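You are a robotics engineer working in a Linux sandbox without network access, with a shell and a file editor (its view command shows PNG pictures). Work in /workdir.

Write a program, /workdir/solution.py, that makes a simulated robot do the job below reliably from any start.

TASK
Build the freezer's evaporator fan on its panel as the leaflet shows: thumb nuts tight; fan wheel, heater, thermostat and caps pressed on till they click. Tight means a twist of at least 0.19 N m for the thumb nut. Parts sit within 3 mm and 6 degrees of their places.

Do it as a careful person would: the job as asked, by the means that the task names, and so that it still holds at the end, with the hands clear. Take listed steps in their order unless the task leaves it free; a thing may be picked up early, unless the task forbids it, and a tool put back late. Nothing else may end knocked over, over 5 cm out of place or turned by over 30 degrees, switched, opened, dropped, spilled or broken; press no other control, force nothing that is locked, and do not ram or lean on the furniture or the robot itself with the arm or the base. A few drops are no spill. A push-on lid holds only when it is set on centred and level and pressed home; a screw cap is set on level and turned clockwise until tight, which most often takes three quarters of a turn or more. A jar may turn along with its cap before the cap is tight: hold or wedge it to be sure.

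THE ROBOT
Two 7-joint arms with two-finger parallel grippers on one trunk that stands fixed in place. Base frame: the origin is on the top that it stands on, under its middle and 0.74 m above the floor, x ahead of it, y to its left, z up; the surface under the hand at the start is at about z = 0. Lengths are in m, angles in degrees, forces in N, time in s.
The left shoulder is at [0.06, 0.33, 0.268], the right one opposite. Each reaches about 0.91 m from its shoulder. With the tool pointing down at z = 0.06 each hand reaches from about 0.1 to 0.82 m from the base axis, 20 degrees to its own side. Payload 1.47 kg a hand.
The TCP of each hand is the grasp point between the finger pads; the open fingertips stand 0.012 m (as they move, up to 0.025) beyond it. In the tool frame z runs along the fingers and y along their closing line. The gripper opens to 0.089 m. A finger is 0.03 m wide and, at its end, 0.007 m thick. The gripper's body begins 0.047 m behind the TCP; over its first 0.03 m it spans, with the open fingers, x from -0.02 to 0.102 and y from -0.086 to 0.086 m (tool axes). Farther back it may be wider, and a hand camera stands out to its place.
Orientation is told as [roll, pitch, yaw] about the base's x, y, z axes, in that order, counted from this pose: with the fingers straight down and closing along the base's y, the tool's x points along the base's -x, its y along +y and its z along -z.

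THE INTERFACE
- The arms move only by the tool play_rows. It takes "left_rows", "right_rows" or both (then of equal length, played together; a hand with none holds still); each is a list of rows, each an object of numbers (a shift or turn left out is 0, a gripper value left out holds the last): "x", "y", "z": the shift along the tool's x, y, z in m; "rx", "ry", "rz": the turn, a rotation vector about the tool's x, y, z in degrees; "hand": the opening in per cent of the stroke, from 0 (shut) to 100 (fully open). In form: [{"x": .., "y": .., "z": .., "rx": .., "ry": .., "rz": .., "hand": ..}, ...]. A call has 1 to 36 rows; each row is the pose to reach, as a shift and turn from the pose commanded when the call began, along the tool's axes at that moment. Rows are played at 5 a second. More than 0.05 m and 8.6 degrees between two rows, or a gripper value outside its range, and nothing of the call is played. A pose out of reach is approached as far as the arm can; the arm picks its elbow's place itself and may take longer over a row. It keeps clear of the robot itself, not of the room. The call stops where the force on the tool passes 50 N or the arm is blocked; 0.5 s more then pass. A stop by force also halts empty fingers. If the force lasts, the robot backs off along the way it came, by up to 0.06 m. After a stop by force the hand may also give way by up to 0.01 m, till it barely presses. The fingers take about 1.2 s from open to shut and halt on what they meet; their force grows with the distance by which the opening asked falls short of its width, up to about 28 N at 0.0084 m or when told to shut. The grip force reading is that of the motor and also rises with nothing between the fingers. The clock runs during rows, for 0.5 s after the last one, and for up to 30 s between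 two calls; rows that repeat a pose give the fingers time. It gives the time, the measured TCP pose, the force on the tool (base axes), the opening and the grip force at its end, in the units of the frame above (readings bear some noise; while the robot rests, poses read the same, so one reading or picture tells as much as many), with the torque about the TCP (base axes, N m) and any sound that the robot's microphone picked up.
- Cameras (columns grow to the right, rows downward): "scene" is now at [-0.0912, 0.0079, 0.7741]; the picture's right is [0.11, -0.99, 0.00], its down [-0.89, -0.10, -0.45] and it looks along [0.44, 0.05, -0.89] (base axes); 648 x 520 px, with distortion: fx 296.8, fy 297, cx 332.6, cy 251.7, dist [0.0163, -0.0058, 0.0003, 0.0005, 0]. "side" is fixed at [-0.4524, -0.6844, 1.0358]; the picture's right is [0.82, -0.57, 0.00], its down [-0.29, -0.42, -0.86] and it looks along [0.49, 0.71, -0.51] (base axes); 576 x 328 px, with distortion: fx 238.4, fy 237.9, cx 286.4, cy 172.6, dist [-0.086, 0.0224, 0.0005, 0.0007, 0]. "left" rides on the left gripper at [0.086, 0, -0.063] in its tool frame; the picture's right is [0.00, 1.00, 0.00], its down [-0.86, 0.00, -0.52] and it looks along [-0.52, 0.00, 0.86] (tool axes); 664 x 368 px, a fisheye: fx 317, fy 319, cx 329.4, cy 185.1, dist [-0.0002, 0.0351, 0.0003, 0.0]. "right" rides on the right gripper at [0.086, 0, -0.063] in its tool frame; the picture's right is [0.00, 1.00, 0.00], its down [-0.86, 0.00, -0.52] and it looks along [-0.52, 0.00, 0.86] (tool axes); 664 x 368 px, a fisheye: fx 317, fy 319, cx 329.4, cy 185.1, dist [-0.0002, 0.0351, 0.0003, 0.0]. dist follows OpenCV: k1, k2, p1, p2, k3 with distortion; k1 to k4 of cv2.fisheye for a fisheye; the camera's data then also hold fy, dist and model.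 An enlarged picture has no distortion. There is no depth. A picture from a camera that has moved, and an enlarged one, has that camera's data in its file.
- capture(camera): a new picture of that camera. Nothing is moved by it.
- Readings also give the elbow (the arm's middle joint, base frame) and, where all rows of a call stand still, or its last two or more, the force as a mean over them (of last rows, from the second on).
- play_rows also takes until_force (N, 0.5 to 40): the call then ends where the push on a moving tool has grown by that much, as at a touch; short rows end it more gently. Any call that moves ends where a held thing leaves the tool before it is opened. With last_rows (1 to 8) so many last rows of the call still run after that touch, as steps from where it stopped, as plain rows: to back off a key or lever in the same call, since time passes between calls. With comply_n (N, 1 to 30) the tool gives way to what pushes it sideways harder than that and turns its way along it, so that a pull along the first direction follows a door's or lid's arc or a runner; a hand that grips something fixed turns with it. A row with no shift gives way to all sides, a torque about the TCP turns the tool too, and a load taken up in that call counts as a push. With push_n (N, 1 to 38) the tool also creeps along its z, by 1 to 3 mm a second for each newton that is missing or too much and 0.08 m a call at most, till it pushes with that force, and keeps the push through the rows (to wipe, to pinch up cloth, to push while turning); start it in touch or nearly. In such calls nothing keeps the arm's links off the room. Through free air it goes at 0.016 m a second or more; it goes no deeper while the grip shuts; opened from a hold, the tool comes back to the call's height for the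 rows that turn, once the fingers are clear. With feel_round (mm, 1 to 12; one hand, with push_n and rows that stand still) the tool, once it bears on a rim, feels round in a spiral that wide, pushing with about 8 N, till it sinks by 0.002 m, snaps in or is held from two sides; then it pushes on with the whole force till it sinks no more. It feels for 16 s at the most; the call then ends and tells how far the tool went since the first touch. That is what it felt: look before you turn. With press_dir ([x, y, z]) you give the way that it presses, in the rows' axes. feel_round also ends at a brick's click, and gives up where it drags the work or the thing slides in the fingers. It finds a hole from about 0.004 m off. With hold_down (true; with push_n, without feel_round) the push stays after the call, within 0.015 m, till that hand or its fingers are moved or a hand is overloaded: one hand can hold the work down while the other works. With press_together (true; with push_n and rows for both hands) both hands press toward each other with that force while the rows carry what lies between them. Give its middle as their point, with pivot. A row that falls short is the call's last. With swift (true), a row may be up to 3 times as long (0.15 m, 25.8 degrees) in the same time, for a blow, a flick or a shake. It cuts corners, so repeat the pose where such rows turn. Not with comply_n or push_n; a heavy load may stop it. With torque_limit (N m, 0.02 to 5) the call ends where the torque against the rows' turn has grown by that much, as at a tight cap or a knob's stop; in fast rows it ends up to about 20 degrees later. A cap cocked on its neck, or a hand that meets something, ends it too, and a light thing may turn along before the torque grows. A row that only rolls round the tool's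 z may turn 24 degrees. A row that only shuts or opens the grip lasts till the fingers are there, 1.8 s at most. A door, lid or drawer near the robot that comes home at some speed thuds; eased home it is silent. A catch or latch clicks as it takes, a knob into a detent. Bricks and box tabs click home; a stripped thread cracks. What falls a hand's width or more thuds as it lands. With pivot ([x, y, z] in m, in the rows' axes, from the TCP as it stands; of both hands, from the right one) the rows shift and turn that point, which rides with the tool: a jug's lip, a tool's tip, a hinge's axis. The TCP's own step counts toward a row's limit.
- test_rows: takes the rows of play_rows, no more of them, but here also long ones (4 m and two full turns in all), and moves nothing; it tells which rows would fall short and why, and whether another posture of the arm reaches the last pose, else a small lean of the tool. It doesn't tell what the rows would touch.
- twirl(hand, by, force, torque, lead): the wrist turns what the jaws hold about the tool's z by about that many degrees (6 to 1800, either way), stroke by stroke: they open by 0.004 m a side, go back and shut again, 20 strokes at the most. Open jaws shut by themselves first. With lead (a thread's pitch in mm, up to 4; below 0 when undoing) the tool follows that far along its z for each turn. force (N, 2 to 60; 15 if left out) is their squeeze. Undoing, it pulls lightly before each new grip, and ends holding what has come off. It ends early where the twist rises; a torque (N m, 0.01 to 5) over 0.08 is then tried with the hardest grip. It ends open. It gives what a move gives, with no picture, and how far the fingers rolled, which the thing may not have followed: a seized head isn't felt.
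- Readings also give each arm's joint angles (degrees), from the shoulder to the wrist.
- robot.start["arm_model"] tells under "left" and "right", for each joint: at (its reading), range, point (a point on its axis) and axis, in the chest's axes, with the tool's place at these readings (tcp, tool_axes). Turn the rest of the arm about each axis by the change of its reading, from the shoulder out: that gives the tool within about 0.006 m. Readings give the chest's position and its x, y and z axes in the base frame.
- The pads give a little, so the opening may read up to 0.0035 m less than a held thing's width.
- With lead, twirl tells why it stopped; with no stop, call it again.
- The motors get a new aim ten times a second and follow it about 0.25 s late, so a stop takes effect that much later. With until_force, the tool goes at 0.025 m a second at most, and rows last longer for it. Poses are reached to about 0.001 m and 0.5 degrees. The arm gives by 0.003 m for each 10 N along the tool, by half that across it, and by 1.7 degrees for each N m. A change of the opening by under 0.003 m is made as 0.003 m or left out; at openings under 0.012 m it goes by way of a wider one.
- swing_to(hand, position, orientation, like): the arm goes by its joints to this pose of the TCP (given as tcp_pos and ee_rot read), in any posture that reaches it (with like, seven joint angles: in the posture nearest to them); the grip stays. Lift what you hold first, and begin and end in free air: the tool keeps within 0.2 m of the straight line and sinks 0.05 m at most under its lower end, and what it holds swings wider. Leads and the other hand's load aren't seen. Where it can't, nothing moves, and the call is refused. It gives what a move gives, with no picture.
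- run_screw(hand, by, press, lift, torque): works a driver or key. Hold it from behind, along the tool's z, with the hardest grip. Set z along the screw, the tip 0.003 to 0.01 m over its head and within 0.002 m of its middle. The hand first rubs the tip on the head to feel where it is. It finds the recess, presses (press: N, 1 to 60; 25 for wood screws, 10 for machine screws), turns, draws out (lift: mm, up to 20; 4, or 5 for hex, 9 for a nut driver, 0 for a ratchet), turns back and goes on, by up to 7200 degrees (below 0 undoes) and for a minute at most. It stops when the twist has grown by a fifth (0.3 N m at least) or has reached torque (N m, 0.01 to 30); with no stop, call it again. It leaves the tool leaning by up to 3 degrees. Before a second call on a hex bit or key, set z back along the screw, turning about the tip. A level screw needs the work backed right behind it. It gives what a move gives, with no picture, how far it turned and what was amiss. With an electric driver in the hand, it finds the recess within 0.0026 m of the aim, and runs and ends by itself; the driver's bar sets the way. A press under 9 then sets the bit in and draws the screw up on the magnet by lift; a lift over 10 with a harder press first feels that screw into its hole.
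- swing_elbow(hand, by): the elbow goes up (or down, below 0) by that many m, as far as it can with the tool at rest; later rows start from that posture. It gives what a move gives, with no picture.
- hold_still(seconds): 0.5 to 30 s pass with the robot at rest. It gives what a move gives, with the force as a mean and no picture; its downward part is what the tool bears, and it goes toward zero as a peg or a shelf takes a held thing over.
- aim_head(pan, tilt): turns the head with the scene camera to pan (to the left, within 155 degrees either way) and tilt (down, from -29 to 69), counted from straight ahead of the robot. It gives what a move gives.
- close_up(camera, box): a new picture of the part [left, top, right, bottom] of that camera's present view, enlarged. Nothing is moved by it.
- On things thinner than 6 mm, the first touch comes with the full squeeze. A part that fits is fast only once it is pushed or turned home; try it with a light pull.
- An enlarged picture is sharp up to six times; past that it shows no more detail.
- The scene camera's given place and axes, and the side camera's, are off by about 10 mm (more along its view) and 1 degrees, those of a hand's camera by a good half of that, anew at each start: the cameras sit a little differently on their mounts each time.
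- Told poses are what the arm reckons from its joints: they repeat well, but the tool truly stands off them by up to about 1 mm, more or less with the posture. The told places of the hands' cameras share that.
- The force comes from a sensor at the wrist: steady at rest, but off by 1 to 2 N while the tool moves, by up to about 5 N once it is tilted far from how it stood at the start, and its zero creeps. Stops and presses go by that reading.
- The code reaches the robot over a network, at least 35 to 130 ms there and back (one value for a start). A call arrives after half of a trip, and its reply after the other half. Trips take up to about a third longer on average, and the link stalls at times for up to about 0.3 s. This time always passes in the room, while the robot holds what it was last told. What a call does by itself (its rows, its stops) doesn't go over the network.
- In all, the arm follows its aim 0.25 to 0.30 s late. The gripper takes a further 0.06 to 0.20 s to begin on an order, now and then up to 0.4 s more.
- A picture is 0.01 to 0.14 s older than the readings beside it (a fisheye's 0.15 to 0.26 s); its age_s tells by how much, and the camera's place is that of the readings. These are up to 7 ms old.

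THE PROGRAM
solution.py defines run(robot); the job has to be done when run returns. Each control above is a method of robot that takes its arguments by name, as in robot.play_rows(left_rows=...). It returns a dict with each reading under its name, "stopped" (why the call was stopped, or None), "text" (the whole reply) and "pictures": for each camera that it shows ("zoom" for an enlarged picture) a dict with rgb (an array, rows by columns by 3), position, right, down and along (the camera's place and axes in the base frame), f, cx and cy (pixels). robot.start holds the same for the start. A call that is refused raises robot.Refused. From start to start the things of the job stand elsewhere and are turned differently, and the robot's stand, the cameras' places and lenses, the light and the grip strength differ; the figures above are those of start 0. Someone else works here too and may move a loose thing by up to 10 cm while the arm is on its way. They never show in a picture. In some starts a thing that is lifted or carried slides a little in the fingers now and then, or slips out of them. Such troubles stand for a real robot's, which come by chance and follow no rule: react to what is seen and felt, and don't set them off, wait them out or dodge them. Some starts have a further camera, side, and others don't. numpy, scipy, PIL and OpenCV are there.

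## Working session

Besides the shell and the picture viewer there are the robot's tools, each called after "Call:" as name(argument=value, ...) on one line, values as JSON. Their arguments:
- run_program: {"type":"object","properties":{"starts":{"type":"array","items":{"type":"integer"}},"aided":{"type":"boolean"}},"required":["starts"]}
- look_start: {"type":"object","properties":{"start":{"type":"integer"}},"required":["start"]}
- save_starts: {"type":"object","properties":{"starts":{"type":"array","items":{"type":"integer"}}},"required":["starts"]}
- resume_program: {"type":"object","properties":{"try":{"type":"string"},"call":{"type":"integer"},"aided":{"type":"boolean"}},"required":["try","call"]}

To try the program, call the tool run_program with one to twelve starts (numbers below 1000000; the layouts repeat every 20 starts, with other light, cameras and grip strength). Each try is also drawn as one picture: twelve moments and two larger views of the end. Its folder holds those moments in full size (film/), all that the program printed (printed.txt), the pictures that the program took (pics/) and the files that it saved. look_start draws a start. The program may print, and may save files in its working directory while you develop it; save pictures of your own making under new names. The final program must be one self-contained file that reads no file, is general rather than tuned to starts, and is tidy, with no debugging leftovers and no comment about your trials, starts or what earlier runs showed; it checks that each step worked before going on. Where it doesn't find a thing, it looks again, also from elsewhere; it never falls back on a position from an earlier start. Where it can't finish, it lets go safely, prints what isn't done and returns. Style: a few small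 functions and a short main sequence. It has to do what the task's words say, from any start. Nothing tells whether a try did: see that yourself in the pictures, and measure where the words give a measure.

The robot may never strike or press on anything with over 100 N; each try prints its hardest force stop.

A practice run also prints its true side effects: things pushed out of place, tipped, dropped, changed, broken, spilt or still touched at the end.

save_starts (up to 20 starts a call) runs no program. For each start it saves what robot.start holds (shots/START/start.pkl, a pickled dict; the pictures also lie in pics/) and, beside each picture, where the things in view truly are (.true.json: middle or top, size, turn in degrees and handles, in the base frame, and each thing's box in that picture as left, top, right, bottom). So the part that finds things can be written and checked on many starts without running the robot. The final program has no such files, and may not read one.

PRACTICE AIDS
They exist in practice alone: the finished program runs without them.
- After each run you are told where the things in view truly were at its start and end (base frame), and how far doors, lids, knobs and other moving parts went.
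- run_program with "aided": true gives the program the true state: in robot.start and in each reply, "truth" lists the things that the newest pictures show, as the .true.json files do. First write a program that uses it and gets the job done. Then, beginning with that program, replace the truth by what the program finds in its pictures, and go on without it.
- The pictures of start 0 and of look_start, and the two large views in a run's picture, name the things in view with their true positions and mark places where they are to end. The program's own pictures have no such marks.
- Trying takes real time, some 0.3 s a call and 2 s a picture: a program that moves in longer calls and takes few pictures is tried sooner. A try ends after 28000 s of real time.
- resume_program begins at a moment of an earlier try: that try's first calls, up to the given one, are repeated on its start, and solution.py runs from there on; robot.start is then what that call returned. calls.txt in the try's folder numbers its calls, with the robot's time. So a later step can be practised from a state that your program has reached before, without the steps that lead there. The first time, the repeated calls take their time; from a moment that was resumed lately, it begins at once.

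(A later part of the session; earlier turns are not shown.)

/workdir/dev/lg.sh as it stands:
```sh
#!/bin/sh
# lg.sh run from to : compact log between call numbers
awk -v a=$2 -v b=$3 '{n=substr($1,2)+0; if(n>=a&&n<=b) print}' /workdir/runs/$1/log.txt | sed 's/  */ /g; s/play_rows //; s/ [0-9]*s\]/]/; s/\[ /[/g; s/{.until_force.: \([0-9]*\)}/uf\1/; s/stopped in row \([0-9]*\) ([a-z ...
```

View /workdir/runs/044_start12/film.png

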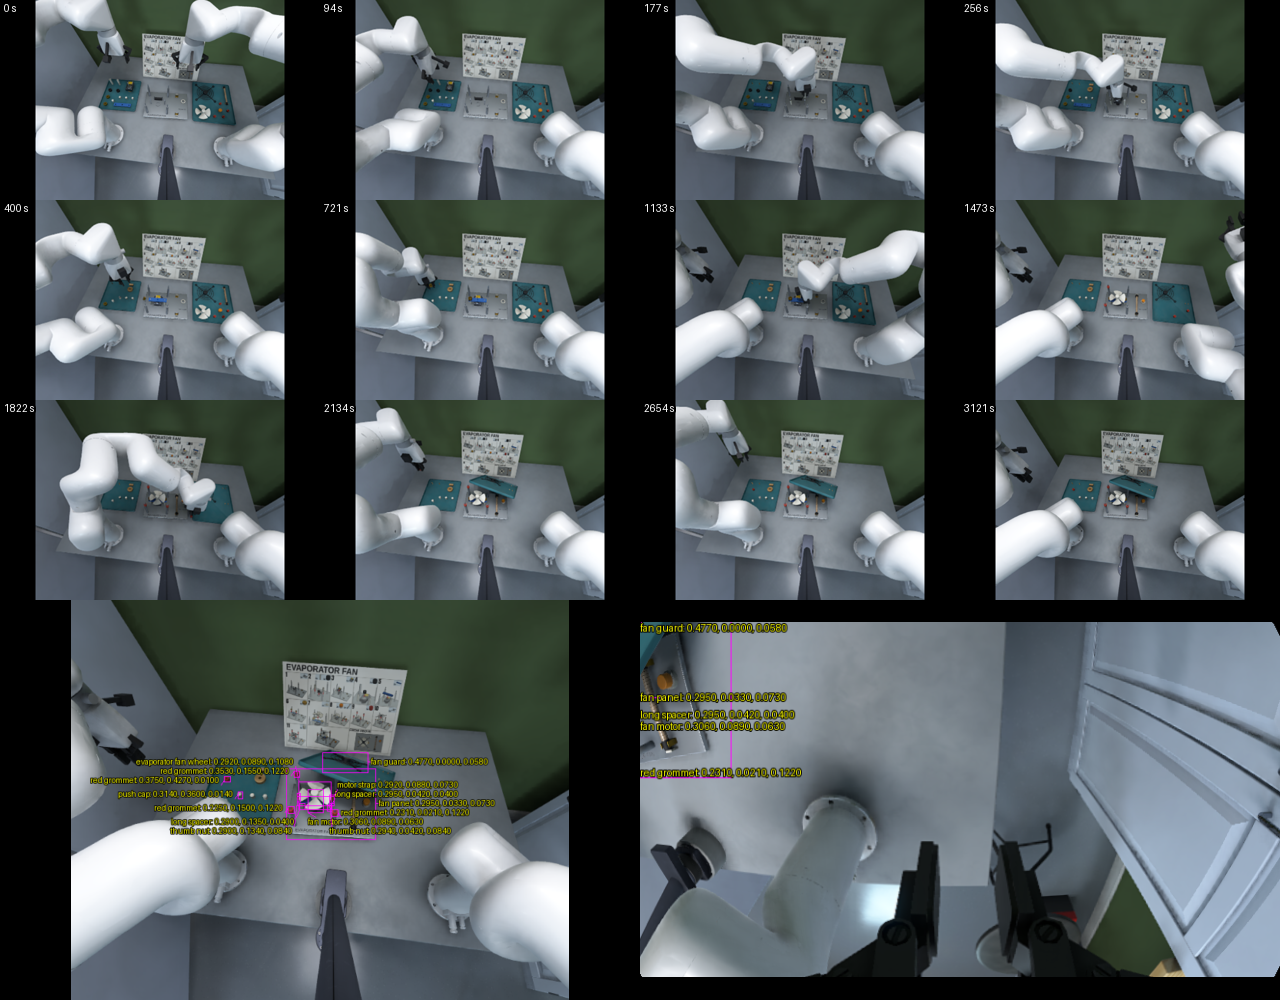

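```bash
cd /workdir && f(){ sh dev/lg.sh $1 $2 $3 150 | grep -v "fit \|^.[0-9]*. \[.*gap [0-9.]* $" | cut -c1-135; echo; }; f 044_start10 655 705 | grep -v "TRUTH" | tail -22; f 044_start11 622 650 | grep -v TRUTH| head -24;  f 044_start14 884 904| grep -v TRUTH; f 044_start13 722 768| grep -v TRUTH
```

```text
[681] swing_to [250.2 519.4 244.7] [0.1, -0.2, -179.8] F [-0.5, -0.4, -0.3] gap 24.4 [-43 -42 -1 149 -1 73 -44]
[683] swing_to [240.6 519.6 299.7] [0.0, -0.1, 180.0] F [-0.7, -0.5, -0.3] gap 24.4 [-48 -44 1 141 1 82 -47]
[684] swing_to [329.8 -229.4 244.8] [0.0, -0.2, -90.0] F [0.2, -0.3, -0.2] gap 21.6 [21 -38 0 147 0 71 -69]
[685] SEEN guard tilt 0 433@[426. -240. 6.]
[686] swing_to [330.3 -110.1 244.9] [-0.1, 0.0, -90.1] F [0.2, -0.4, -0.2] gap 21.6 [39 -24 0 138 0 67 -51]
[688] swing_to [329.3 -361. 245.4] [0.0, 0.2, -90.1] F [0.3, -0.6, -0.4] gap 21.6 [-5 -42 -1 149 -1 72 -96]
[690] swing_to [420.1 -260.5 245.4] [0.2, -0.1, -179.8] F [-0.1, -0.7, -0.5] gap 21.6 [10 -20 1 134 0 66 11]
[692] swing_to [299.9 -329.6 245.1] [0.2, -0.2, 90.2] F [0.2, -0.4, -0.2] gap 21.6 [-1 -49 1 153 1 76 89]
[694] swing_to [329.4 60.6 244.5] [0.0, 0.0, 90.1] F [0.1, -0.5, -0.1] gap 21.6 [51 0 4 114 0 66 145]
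[695] SEEN grommet tilt 0 31@[382. 18. 11.]
[695] SEEN grommet tilt 30 23@[384. 20. 11.]
[695] SEEN grommet tilt 90 8@[235. 229. 0.] 7@[235. 228. 0.]
[696] swing_to [239.5 -519.8 300.4] [0.1, -0.1, -180.0] F [0.2, -0.5, -0.2] gap 21.6 [-48 -44 1 141 0 82 -47]
[697] swing_to [386.7 10.3 245.6] [-0.2, 0.1, 120.2] F [-0.6, -0.5, -0.3] gap 24.4 [39 -3 5 118 0 65 -16]
[698] CROWD 1668
[701] uf8 [387.5 9.5 170.1] [-0.2, 0.0, 120.2] F [-0.3, -0.9, 0.8] gap 24.4 r3 TOUCH
[702] SEEN grommet tilt 0 128@[382. 19. 11.]
[702] SEEN grommet tilt 90 59@[386. 17. 11.]
[703] uf6 [387.6 9.5 170.1] [-0.2, 0.0, 120.2] F [-0.8, -0.7, 0.2] gap 24.4 r2 TOUCH
[703] PRINT grommet: the fingers did not get to the part
[705] swing_to [329.6 329.9 244.9] [-0.2, 0.1, 90.2] F [-0.7, -1.1, -0.1] gap 24.4 [1 -42 -1 150 -1 72 -89]

[622] SEEN grommet tilt 0 28@[239. -53. 11.] 28@[239. -53. 11.]
[622] SEEN grommet tilt 30 22@[237. -54. 11.] 22@[237. -54. 11.]
[623] swing_to [240.1 -521.3 300.6] [0.1, 0.0, -179.8] F [-0.4, -0.5, 0.4] gap 21.5 [-48 -44 1 141 0 82 -47]
[624] swing_to [248.6 -56.3 245.2] [-0.1, 0.2, -15.0] F [-0.5, -0.4, 0.1] gap 22.0 [62 -8 2 123 0 65 -131]
[625] CROWD 491
[628] uf8 [248.3 -55. 77.5] [-0.1, 0.2, -14.9] F [-0.5, -0.4, 0.4] gap 24.9 
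[629] SEEN grommet tilt 0 211@[239. -53. 12.]
[629] SEEN grommet tilt 30 88@[242. -54. 10.]
[630] uf6 [248.3 -56.2 53.5] [-0.2, 0.1, -14.9] F [-0.4, -0.5, 1.3] gap 24.9 heard: pop r7 TOUCH
[630] PRINT grommet: the fingers did not get to the part
[632] SEEN grommet tilt 0 29@[239. -52. 11.]
[632] SEEN grommet tilt 30 16@[239. -52. 11.]
[632] SEEN grommet tilt 60 15@[369. -14. 11.]
[633] swing_to [231.6 -45.9 245.6] [-0.1, 0.0, 135.1] F [-0.7, -0.6, -0.1] gap 24.9 [60 -11 5 126 1 65 20]
[634] CROWD 1551
[637] uf8 [231.3 -45.4 77.2] [-0.2, 0.0, 135.0] F [-0.6, -0.6, -0.1] gap 24.9 
[638] SEEN grommet tilt 0 189@[239. -53. 11.]
[638] SEEN grommet tilt 90 50@[242. -53. 9.]
[639] uf6 [232.8 -46.5 63.9] [-0.2, -0.3, 135.1] F [2.0, -3.3, -0.7] gap 24.9 r5 TOUCH
[639] PRINT grommet: the fingers did not get to the part
[641] SEEN grommet tilt 0 30@[238. -53. 11.] 30@[238. -53. 11.]
[641] SEEN grommet tilt 30 19@[237. -51. 11.] 17@[237. -52. 11.]
[641] SEEN grommet tilt 90 12@[238. -54. 11.] 10@[240. -52. 11.]
[642] swing_to [230.7 -45.6 244.7] [-0.2, 0.0, 135.0] F [-0.6, -0.3, 0.0] gap 24.9 [63 -11 2 126 0 65 20]
[885] SEATED cap [-0.18 0.06 -0.31 -0.07 0.01 0. ] tool [-0.06 0.18 0.31]
[886] ===== 19 cap
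[887] swing_to [361.4 154.2 245.2] [0.0, -0.1, -89.8] F [-0.5, -0.1, -0.2] gap 21.1 [28 -24 2 138 1 67 120]
[888] CROWD 309
[891] uf8 [362.4 155.8 84.1] [0.1, -0.6, -89.6] F [-0.3, -0.2, -0.2] gap 24.0 r6 TOUCH
[892] SEEN cap tilt 0 234@[362. 150. 12.]
[892] SEEN cap tilt 180 114@[362. 150. 9.]
[893] uf6 [363.2 156.8 77.6] [0.1, -0.8, -89.6] F [-1.0, 1.4, 0.1] gap 24.0 r4 TOUCH
[893] PRINT cap: the fingers did not get to the part
[895] SEEN cap tilt 0 32@[362. 149. 11.]
[896] swing_to [358.7 152.4 244.9] [0.2, 0.1, 134.9] F [-0.2, -0.2, -0.3] gap 24.0 [31 -24 0 138 0 67 -14]
[897] CROWD 501
[900] uf8 [358.5 152.5 105.6] [0.1, 0.3, 135.1] F [-0.9, 0.2, 0.6] gap 24.0 r5 TOUCH
[901] SEEN cap tilt 0 177@[362. 150. 12.]
[902] uf6 [358.4 152.5 105.5] [0.1, 0.5, 135.0] F [-0.6, -0.3, 0.3] gap 24.0 r2 TOUCH
[902] PRINT cap: the fingers did not get to the part
[904] SEEN cap tilt 0 21@[362. 149. 11.]

[723] SEATED cap [-0.28 -0.36 0.34 -0.18 0. 0. ] tool [0.27 0.36 -0.34]
[724] ===== 19 cap
[725] swing_to [275.9 61.2 245.4] [-0.3, -0.2, 11.5] F [0.8, 1.1, 0.4] gap 20.8 [52 -25 -1 139 0 66 -117]
[726] CROWD 572
[729] uf8 [276. 61.8 79.4] [-0.1, -0.2, 11.6] F [0.7, 0.9, 0.6] gap 24.0 
[731] uf6 [276. 61.6 58.8] [0.0, -0.1, 11.6] F [0.4, 1.0, 1.8] gap 24.0 r6 TOUCH
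[731] PRINT cap: the fingers did not get to the part
[734] swing_to [329.7 330.5 245.4] [0.0, 0.4, 90.3] F [0.7, 0.6, 0.5] gap 24.0 [1 -42 -1 149 0 72 -89]
[736] swing_to [330.5 460.2 245.3] [0.0, 0.4, 90.1] F [0.6, 0.7, 0.5] gap 24.0 [-24 -35 -2 145 -1 70 -115]
[738] swing_to [329.9 199.7 244.9] [0.0, 0.1, 90.0] F [0.4, 1.0, 0.5] gap 24.0 [26 -35 0 145 0 70 -64]
[739] SEEN cap tilt 120 14@[532. 142. -0.]
[740] swing_to [532.2 142.1 245.4] [0.2, 0.0, -179.6] F [0.2, 0.6, 0.6] gap 24.0 [21 7 1 106 0 67 22]
[741] CROWD 2010
[742] SEEN cap tilt 90 8@[393. 139. 12.] 8@[419. 138. 11.]
[742] PRINT cap: things no longer lie as they did
[743] swing_to [393. 143.3 245. ] [0.1, -20.0, -93.0] F [-0.7, 0.4, 1.3] gap 24.0 [61 -29 -37 140 2 56 112]
[744] CROWD 67
[745] SEEN cap tilt 90 13@[554. 23. -0.] 14@[554. 24. -0.] 8@[553. -3. -0.]
[745] PRINT cap: things no longer lie as they did
[746] swing_to [240. 520.3 299.8] [-0.2, 0.0, -179.8] F [0.5, 0.4, 0.8] gap 24.0 [-48 -44 1 142 0 82 -47]
[747] swing_to [553.4 22.9 245.3] [0.1, -0.2, -144.2] F [-0.1, -0.2, 0.1] gap 35.9 [35 27 1 78 -1 75 0]
[748] CROWD 2009
[749] SEEN cap tilt 90 7@[380. 24. 103.]
[749] PRINT cap: things no longer lie as they did
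[750] swing_to [240.7 -520. 300. ] [-0.2, 0.1, -179.9] F [-0.1, -0.4, 0.5] gap 35.9 [-48 -43 1 141 1 82 -47]
[751] swing_to [375.2 21.9 245.2] [0.1, -0.1, -162.2] F [0.5, 0.5, 0.5] gap 24.0 [43 -6 2 121 0 65 62]
[752] CROWD 22
[753] SEEN cap tilt 120 18@[316. 13. 12.] 15@[318. 115. 12.]
[753] PRINT cap: things no longer lie as they did
[754] swing_to [319.7 16.3 245.4] [0.0, -0.1, 32.4] F [0.6, 0.4, 0.8] gap 24.0 [50 -12 1 127 0 65 -97]
[755] CROWD 957
[756] SEEN cap tilt 90 11@[475. -13. 11.]
[756] PRINT cap: things no longer lie as they did
[757] swing_to [240. 520.1 300.1] [0.0, 0.0, 180.0] F [0.4, 0.5, 0.5] gap 24.0 [-48 -44 1 141 1 82 -47]
[758] swing_to [480.6 -13.5 244.9] [0.0, 0.0, 4.5] F [0.2, -0.2, 0.7] gap 35.9 [35 10 2 102 0 68 -147]
[759] CROWD 1018
[762] uf8 [480. -11.3 104.8] [-0.1, -0.1, 9.9] F [-1.5, -1.5, 2.0] gap 28.1 r5 TOUCH
[764] uf6 [480.4 -10.9 104.9] [0.0, -0.2, 10.2] F [-0.8, -0.5, 1.3] gap 28.1 r2 TOUCH
[764] PRINT cap: the fingers did not get to the part
[766] SEEN cap tilt 120 17@[631. -93. 0.]
[767] swing_to [239.7 -520.2 299.7] [-0.1, 0.0, -180.0] F [0.1, -0.5, 1.1] gap 28.1 [-48 -44 1 141 0 82 -47]
[767] PRINT cap: the arm can't get there
[768] swing_to [631.4 -93.8 244.9] [0.2, -0.1, 120.9] F [-0.8, 0.6, 1.0] gap 28.1 [21 30 2 73 -1 77 82]
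```

```bash
cd /workdir; ls; wc -l src/*.py; ls dev; ls runs | tail -30
```

```text
dev
log.txt
pics
runs
shots
solution.py
src
start0
viz
   72 src/a_geometry.py
  242 src/b_vision.py
  152 src/c_parts.py
  192 src/d_hand.py
  268 src/e_bench.py
  426 src/f_work.py
  100 src/g_main.py
 1452 total
Ts.pkl
base.py
cand.py
debug.py
e1.py
e10.py
e11.py
e2.py
e3.py
e4.py
e5.py
e6.py
e7.py
e8.py
e9.py
ed.py
final_v8.py
fitmotor.py
fitpanel.py
fitpanel2.py
fitparts.py
fitparts2.py
h0.py
kin.py
kin_.py
lg.sh
lib.py
mk.sh
mont.py
motor.pkl
raw.py
reach.py
res.py
slips.py
sq2.py
squash.py
src_v1
src_v2
src_v3
src_v4
src_v5
src_v6
src_v7
src_v7b
src_v8
src_v9
stats.py
sw.py
th.pkl
th2.pkl
th3.pkl
tri.py
041_start75
041_start76
041_start77
041_start78
041_start79
041_start80
041_start81
041_start82
041_start83
042_start72
042_start76
042_start79
043_start0
043_start1
043_start2
043_start3
043_start4
043_start5
043_start6
043_start7
043_start8
043_start9
044_start10
044_start11
044_start12
044_start13
044_start14
044_start15
044_start16
044_start17
```

```bash
cd /workdir; cat src/a_geometry.py src/b_vision.py
```

```text
"""Builds the evaporator fan on its panel, step by step as the leaflet shows.

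All lengths in this file are in mm and all angles in degrees; poses are 4x4 matrices.
Things are found by fitting the edges of simple solid models to the hand cameras' pictures.
"""
import time
from collections import namedtuple
from dataclasses import dataclass, replace

import cv2
import numpy as np
from scipy.optimize import least_squares
from scipy.spatial.transform import Rotation


class Trouble(Exception):
    """The job can't go on."""


class Setback(Trouble):
    """This go at a step has failed."""


# ---------------------------------------------------------------- poses

def pose(at=(0, 0, 0), turn=(0, 0, 0)):
    """The pose with this place and this rotation vector."""
    T = np.eye(4)
    T[:3, :3] = Rotation.from_rotvec(np.array(turn, float), degrees=True).as_matrix()
    T[:3, 3] = at
    return T


def upright(x=0, y=0, z=0, yaw=0):
    return pose((x, y, z), (0, 0, yaw))


def inverse(T):
    return np.linalg.inv(T)


def moved(T, points):
    return np.asarray(points, float) @ T[:3, :3].T + T[:3, 3]


def raised(T, by):
    return pose((0, 0, by)) @ T


def as_vector(T):
    """Shift and rotation vector of a pose, as six numbers."""
    return np.r_[T[:3, 3], Rotation.from_matrix(T[:3, :3]).as_rotvec(degrees=True)]


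def yaw_of(T):
    return np.degrees(np.arctan2(T[1, 0], T[0, 0]))


def tilt_of(T):
    return np.degrees(np.arccos(np.clip(T[2, 2], -1, 1)))


def wrapped(angle, period=360):
    return (angle + period / 2) % period - period / 2


def apart(A, B):
    return np.linalg.norm(A[:3, 3] - B[:3, 3])


def unit(v):
    return v / np.maximum(np.linalg.norm(v, axis=-1, keepdims=True), 1e-9)


# ---------------------------------------------------------------- solid models

class Shape:
    """Upright cylinders (x, y, r, z0, z1; with a top radius after them, cones) and boxes
    (x0, x1, y0, y1, z0, z1), with further edges that are circles (x, y, r, z), lines (from, to), wire hoops
    (r, z, wire radius) or rods (from, to, wire radius). Bulk is cylinders and boxes that only hide and obstruct."""

    def __init__(self, cylinders=(), boxes=(), circles=(), lines=(), hoops=(), rods=(), bulk=()):
        self.cones = [(*c, c[2])[:6] for c in cylinders]
        self.cylinders = [(x, y, min(r0, r1), z0, z1) for x, y, r0, z0, z1, r1 in self.cones]
        self.cylinders += [b for b in bulk if len(b) == 5]
        self.boxes = list(boxes) + [b for b in bulk if len(b) == 6]
        self.circles, self.hoops, self.rods = list(circles), list(hoops), list(rods)
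        for x, y, r0, z0, z1, r1 in self.cones:
            self.circles += [(x, y, r0, z0), (x, y, r1, z1)]
        self.lines = list(lines)
        for x0, x1, y0, y1, z0, z1 in boxes:
            ring = [(x0, y0), (x1, y0), (x1, y1), (x0, y1)]
            for a, b in zip(ring, ring[1:] + ring[:1]):
                self.lines += [((*a, z0), (*b, z0)), ((*a, z1), (*b, z1)), ((*a, z0), (*a, z1))]

    def edges(self, eye, step):
        """Points along the edges and outlines seen from eye, with the edges' directions."""
        lines, points, directions = list(self.lines), [], []
        for x, y, r0, z0, z1, r1 in self.cones:
            grazing = (r0 + (r1 - r0) * (eye[2] - z0) / (z1 - z0)) / max(np.hypot(eye[0] - x, eye[1] - y), 0.01)
            for side in (-1, 1) if abs(grazing) < 1 else ():
                a = np.arctan2(eye[1] - y, eye[0] - x) + side * np.arccos(grazing)
                lines.append([(x + r * np.cos(a), y + r * np.sin(a), z) for r, z in ((r0, z0), (r1, z1))])
        for a, b, wire in self.rods:
            across = wire * unit(np.cross(np.subtract(b, a), eye - a))
            lines += [(a + across, b + across), (a - across, b - across)]
        for a, b in np.array(lines, float).reshape(-1, 2, 3):
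            n = int(np.linalg.norm(b - a) / step + 0.37) + 1
            points.append(a + np.outer((np.arange(n) + 0.5) / n, b - a))
            directions.append(np.tile(unit(b - a), (n, 1)))
        wires = [(0, 0, r, z, side * wire) for r, z, wire in self.hoops for side in (-1, 1)]
        for x, y, r, z, wire in [(*circle, 0) for circle in self.circles] + wires:
            a = np.linspace(0, 2 * np.pi, int(6.3 * r / step) + 6, endpoint=False)
            ring = np.c_[x + r * np.cos(a), y + r * np.sin(a), np.full_like(a, z)]
            directions.append(np.c_[-np.sin(a), np.cos(a), np.zeros_like(a)])
            points.append(ring + wire * unit(np.cross(directions[-1], eye - ring)) if wire else ring)
        return np.vstack(points), np.vstack(directions)

    def hides(self, points, eye, grow):
        """Which points lie behind a solid, grown by so much all round."""
        ray = eye - points
        ray[np.abs(ray) < 1e-6] = 1e-6
        hidden = np.zeros(len(points), bool)
        for box in self.boxes:
            low, high = np.array(box[::2]) - grow, np.array(box[1::2]) + grow
            t0, t1 = (low - points) / ray, (high - points) / ray
            hidden |= np.minimum(np.maximum(t0, t1).min(1), 1) > np.maximum(np.minimum(t0, t1).max(1), 0)
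        flat = (ray[:, :2] ** 2).sum(1)
        for x, y, r, z0, z1 in self.cylinders:
            offset = points[:, :2] - (x, y)
            mid = -(offset * ray[:, :2]).sum(1) / flat
            half = np.sqrt(np.maximum(mid ** 2 - ((offset ** 2).sum(1) - (r + grow) ** 2) / flat, 0))
            t0, t1 = (z0 - grow - points[:, 2]) / ray[:, 2], (z1 + grow - points[:, 2]) / ray[:, 2]
            enter = np.maximum(np.maximum(mid - half, np.minimum(t0, t1)), 0)
            hidden |= np.minimum(np.minimum(mid + half, np.maximum(t0, t1)), 1) > enter
        return hidden

    def distances(self, points):
        """How near the points come to each of its solids (below 0: inside it)."""
        gaps = [np.maximum(np.array(b[::2]) - points, points - np.array(b[1::2])) for b in self.boxes]
        gaps += [np.c_[np.hypot(points[:, 0] - x, points[:, 1] - y) - r,
                       np.maximum(z0 - points[:, 2], points[:, 2] - z1)] for x, y, r, z0, z1 in self.cylinders]
        return np.array([(np.linalg.norm(np.maximum(gap, 0), axis=1) + np.minimum(gap.max(1), 0)).min() for gap in gaps])


class Turned:
    """A shape as it is when put in the pose T."""

    def __init__(self, shape, T):
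        self.shape, self.T, self.back = shape, T, inverse(T)

    def edges(self, eye, step):
        points, directions = self.shape.edges(moved(self.back, eye), step)
        return moved(self.T, points), directions @ self.T[:3, :3].T

    def hides(self, points, eye, grow):
        return self.shape.hides(moved(self.back, points), moved(self.back, eye), grow)

    def distances(self, points):
        return self.shape.distances(moved(self.back, points))


def distances(points, solids):
    """How near the points come to each solid of these (shape, pose) pairs."""
    return np.concatenate([shape.distances(moved(inverse(place), points)) for shape, place in solids])


# ---------------------------------------------------------------- pictures

Fit = namedtuple("Fit", "pose share count")


def merit(found):
    """Edge points that were found speak for a fit, those that weren't against it."""
    return found.count * (found.share - 0.3)


class View:
    """An undistorted picture, the camera's pose, and the (shape, pose) pairs that block its sight."""

    def __init__(self, picture, camera, blockers=()):
        self.rgb = picture["rgb"].astype(np.float32)
        self.lens = np.array([[picture["f"], 0, picture["cx"]], [0, picture["f"], picture["cy"]], [0, 0, 1]])
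        self.camera, self.blockers, self.maps = camera, list(blockers), {}
        smooth = cv2.GaussianBlur(16 * np.sqrt(self.rgb + 8), (0, 0), 1.1)
        self.slopes = [cv2.Sobel(smooth, -1, dx, 1 - dx, scale=1 / 8) for dx in (1, 0)]
        self.grain = max(0.25, float(np.median(np.linalg.norm(self.slopes[0], axis=2))))

    def project(self, points):
        seen = moved(inverse(self.camera), points) @ self.lens.T
        return seen[:, :2] / np.maximum(seen[:, 2:], 1), seen[:, 2]

    def on_level(self, pixels, z):
        """The points at this height that these pixels show."""
        rays = np.c_[pixels, np.ones(len(pixels))] @ (self.camera[:3, :3] @ inverse(self.lens)).T
        return self.camera[:3, 3] + rays * (z - self.camera[2, 3]) / np.minimum(rays[:, 2:], -0.01)

    def shows(self, points, others=(), grow=0.6):
        pixels, depth = self.project(points)
        shown = (depth > 20) & (pixels > 4).all(1) & (pixels < np.array(self.rgb.shape[1::-1]) - 5).all(1)
        for shape, T in [*self.blockers, *others]:
            if shown.any():
                back = inverse(T)
                shown[shown] = ~shape.hides(moved(back, points[shown]), moved(back, self.camera[:3, 3]), grow)
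        return shown

    def edges(self, shape, T, step, others=()):
        """The shape's visible edge points: base frame places, pixels, and normals in the picture."""
        eye = moved(inverse(T), self.camera[:3, 3])
        points, directions = shape.edges(eye, step)
        open_ = ~shape.hides(points, eye, -0.2)
        points, directions = moved(T, points[open_]), directions[open_] @ T[:3, :3].T
        shown = self.shows(points, others)
        points, directions = points[shown], directions[shown]
        pixels = self.project(points)[0]
        along = unit(self.project(points + 0.1 * directions)[0] - pixels)
        return points, pixels, np.c_[-along[:, 1], along[:, 0]]

    def nearest_edges(self, pixels, normals, reach):
        """For each pixel: how far along its normal the likeliest edge lies, and how strong it is."""
        steps = np.arange(-np.ceil(reach) - 1, np.ceil(reach) + 2)
        along = np.c_[normals[:, 1], -normals[:, 0]]
        spots = pixels[:, None] + steps[None, :, None] * normals[:, None]
        sx, sy = (sum(sample(s, spots + k * along[:, None]) for k in (-1.5, 0, 1.5)) / 3 for s in self.slopes)
        nx, ny = normals[:, 0, None, None], normals[:, 1, None, None]
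        across = np.linalg.norm(sx * nx + sy * ny, axis=2)
        strength = (across - 1.5 * np.linalg.norm(sx * ny - sy * nx, axis=2))[:, 1:-1] / self.grain
        peak = (across[:, 1:-1] >= across[:, :-2]) & (across[:, 1:-1] > across[:, 2:]) & (strength > 2)
        worth = peak * np.log1p(np.maximum(strength, 0)) * np.exp(-0.7 * (steps[1:-1] / reach) ** 2)
        rows, best = np.arange(len(pixels)), worth.argmax(1)
        a, b, c = (across[rows, best + k] for k in range(3))
        offset = steps[best + 1] + np.clip(0.5 * (a - c) / np.minimum(a - 2 * b + c, -1e-6), -0.5, 0.5)
        return offset, strength[rows, best] * peak[rows, best]

    def edge_maps(self, width):
        """For each of twelve directions, a picture of where such edges are, spread by width pixels."""
        if width not in self.maps:
            self.maps[width] = []
            for a in np.arange(12) * np.pi / 12:
                c, s = float(np.cos(a)), float(np.sin(a))
                across = np.linalg.norm(self.slopes[0] * c + self.slopes[1] * s, axis=2)
                along = np.linalg.norm(self.slopes[1] * c - self.slopes[0] * s, axis=2)
                edge = np.clip(((across - 2 * along) / self.grain - 1.5) / 5, 0, 1)
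                self.maps[width].append(cv2.blur(cv2.dilate(edge, np.ones((width, width), np.uint8)), (width, width)))
        return self.maps[width]

    def colour(self, points):
        return np.median(sample(self.rgb, self.project(points)[0][None])[0], axis=0)


def sample(image, pixels):
    return cv2.remap(image, pixels.astype(np.float32), None, cv2.INTER_LINEAR)


def fit(views, shape, start, slack, reach=3.0, others=(), frame=None, give=0.01):
    """Moves a shape from the pose start till its edges lie on those of the pictures.

    slack is how far it may well shift along and turn about the axes of frame (six numbers), give by how
    many per cent it may be squashed along that frame's y, and reach how far edges are looked for at first.
    share tells how much of the outline was found."""
    frame = pose(start[:3, 3]) if frame is None else frame
    change, prior = np.zeros(7), np.diag(1 / np.square([*slack, give]))
    for narrowing in (1, 1, 0.7, 0.5, 0.35, 0.25, 0.15, 0.1, 0, 0):
        T = frame @ pose(change[:3], change[3:6]) @ np.diag([1, 1 + change[6] / 100, 1, 1]) @ inverse(frame) @ start
        slopes, errors, weights, hits = [], [], [], []
        for view in views:
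            scale = view.lens[0, 0] / apart(view.camera, T)
            points, pixels, normals = view.edges(shape, T, 6 / scale, others)
            if len(points) < 4:
                continue
            span = max(2.5, reach * scale * narrowing)
            offset, strength = view.nearest_edges(pixels, normals, span)
            shifts = [((view.project(points + 0.01 * axis)[0] - pixels) * normals).sum(1) / 0.01 for axis in frame[:3, :3].T]
            pull, local = np.array(shifts).T, moved(inverse(frame), points)
            slopes.append(np.c_[pull, np.radians(np.cross(local, pull)), pull[:, 1] * local[:, 1] / 100])
            errors.append(offset)
            weights.append(np.minimum(strength / 8, 1) / (1 + (offset / (0.35 * span)) ** 2) / (0.6 * span) ** 2)
            hits.append((strength > 0) & (np.abs(offset) < max(1.3, 0.3 * scale)))
        if not slopes:
            return Fit(start, 0.0, 0)
        J, e, w, hit = np.vstack(slopes), np.concatenate(errors), np.concatenate(weights), np.concatenate(hits)
        change += np.linalg.solve(J.T @ (J * w[:, None]) + prior, J.T @ (w * e) - prior @ change)
        change[6] = np.clip(change[6], -40, 5)
    return Fit(frame @ pose(change[:3], change[3:6]) @ inverse(frame) @ start, float(hit.mean()), len(hit))


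def search(view, shape, stance, middle, radius, yaws, cell, others=(), most=4):
    """Slides a shape, held in the pose stance, over the table; returns the best (score, pose) pairs."""
    scale = view.lens[0, 0] / apart(view.camera, upright(*middle) @ stance)
    maps = view.edge_maps(2 * int(max(1, 0.7 * cell * scale)) + 1)
    n = int(radius / cell) + 1
    camera = view.lens @ inverse(view.camera)[:3]
    best, best_yaw = np.zeros((2, 2 * n + 1, 2 * n + 1), np.float32)
    for yaw in yaws:
        T = upright(*middle, 0, yaw) @ stance
        eye = moved(inverse(T), view.camera[:3, 3])
        points, directions = shape.edges(eye, max(2, cell))
        keep = np.flatnonzero(~shape.hides(points, eye, -0.2))
        for other, place in others:
            keep = keep[~other.hides(moved(inverse(place), points[keep]), moved(inverse(place), eye), 0)]
        keep = keep[np.linspace(0, len(keep) - 1, min(len(keep), 120)).astype(int)]
        points = moved(T, points[keep])
        along = view.project(points + 0.1 * directions[keep] @ T[:3, :3].T)[0] - view.project(points)[0]
        bins = np.round(np.arctan2(along[:, 0], -along[:, 1]) / np.pi * 12).astype(int) % 12
        score, warp = np.zeros_like(best), np.c_[camera[:, :2] * cell, np.zeros(3)]
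        for warp[:, 2], b in zip((points - (n * cell, n * cell, 0)) @ camera[:, :3].T + camera[:, 3], bins):
            score += cv2.warpPerspective(maps[b], warp, score.shape, flags=cv2.WARP_INVERSE_MAP)
        score /= len(points)
        best_yaw[score > best] = yaw
        best = np.maximum(best, score)
    rows, cols = np.nonzero((best >= cv2.dilate(best, np.ones((7, 7), np.uint8))) & (best > 0.2))
    order = np.argsort(-best[rows, cols])[:most]
    return [(best[r, c], upright(middle[0] + (c - n) * cell, middle[1] + (r - n) * cell, 0, best_yaw[r, c]) @ stance)
            for r, c in zip(rows[order], cols[order])]
```

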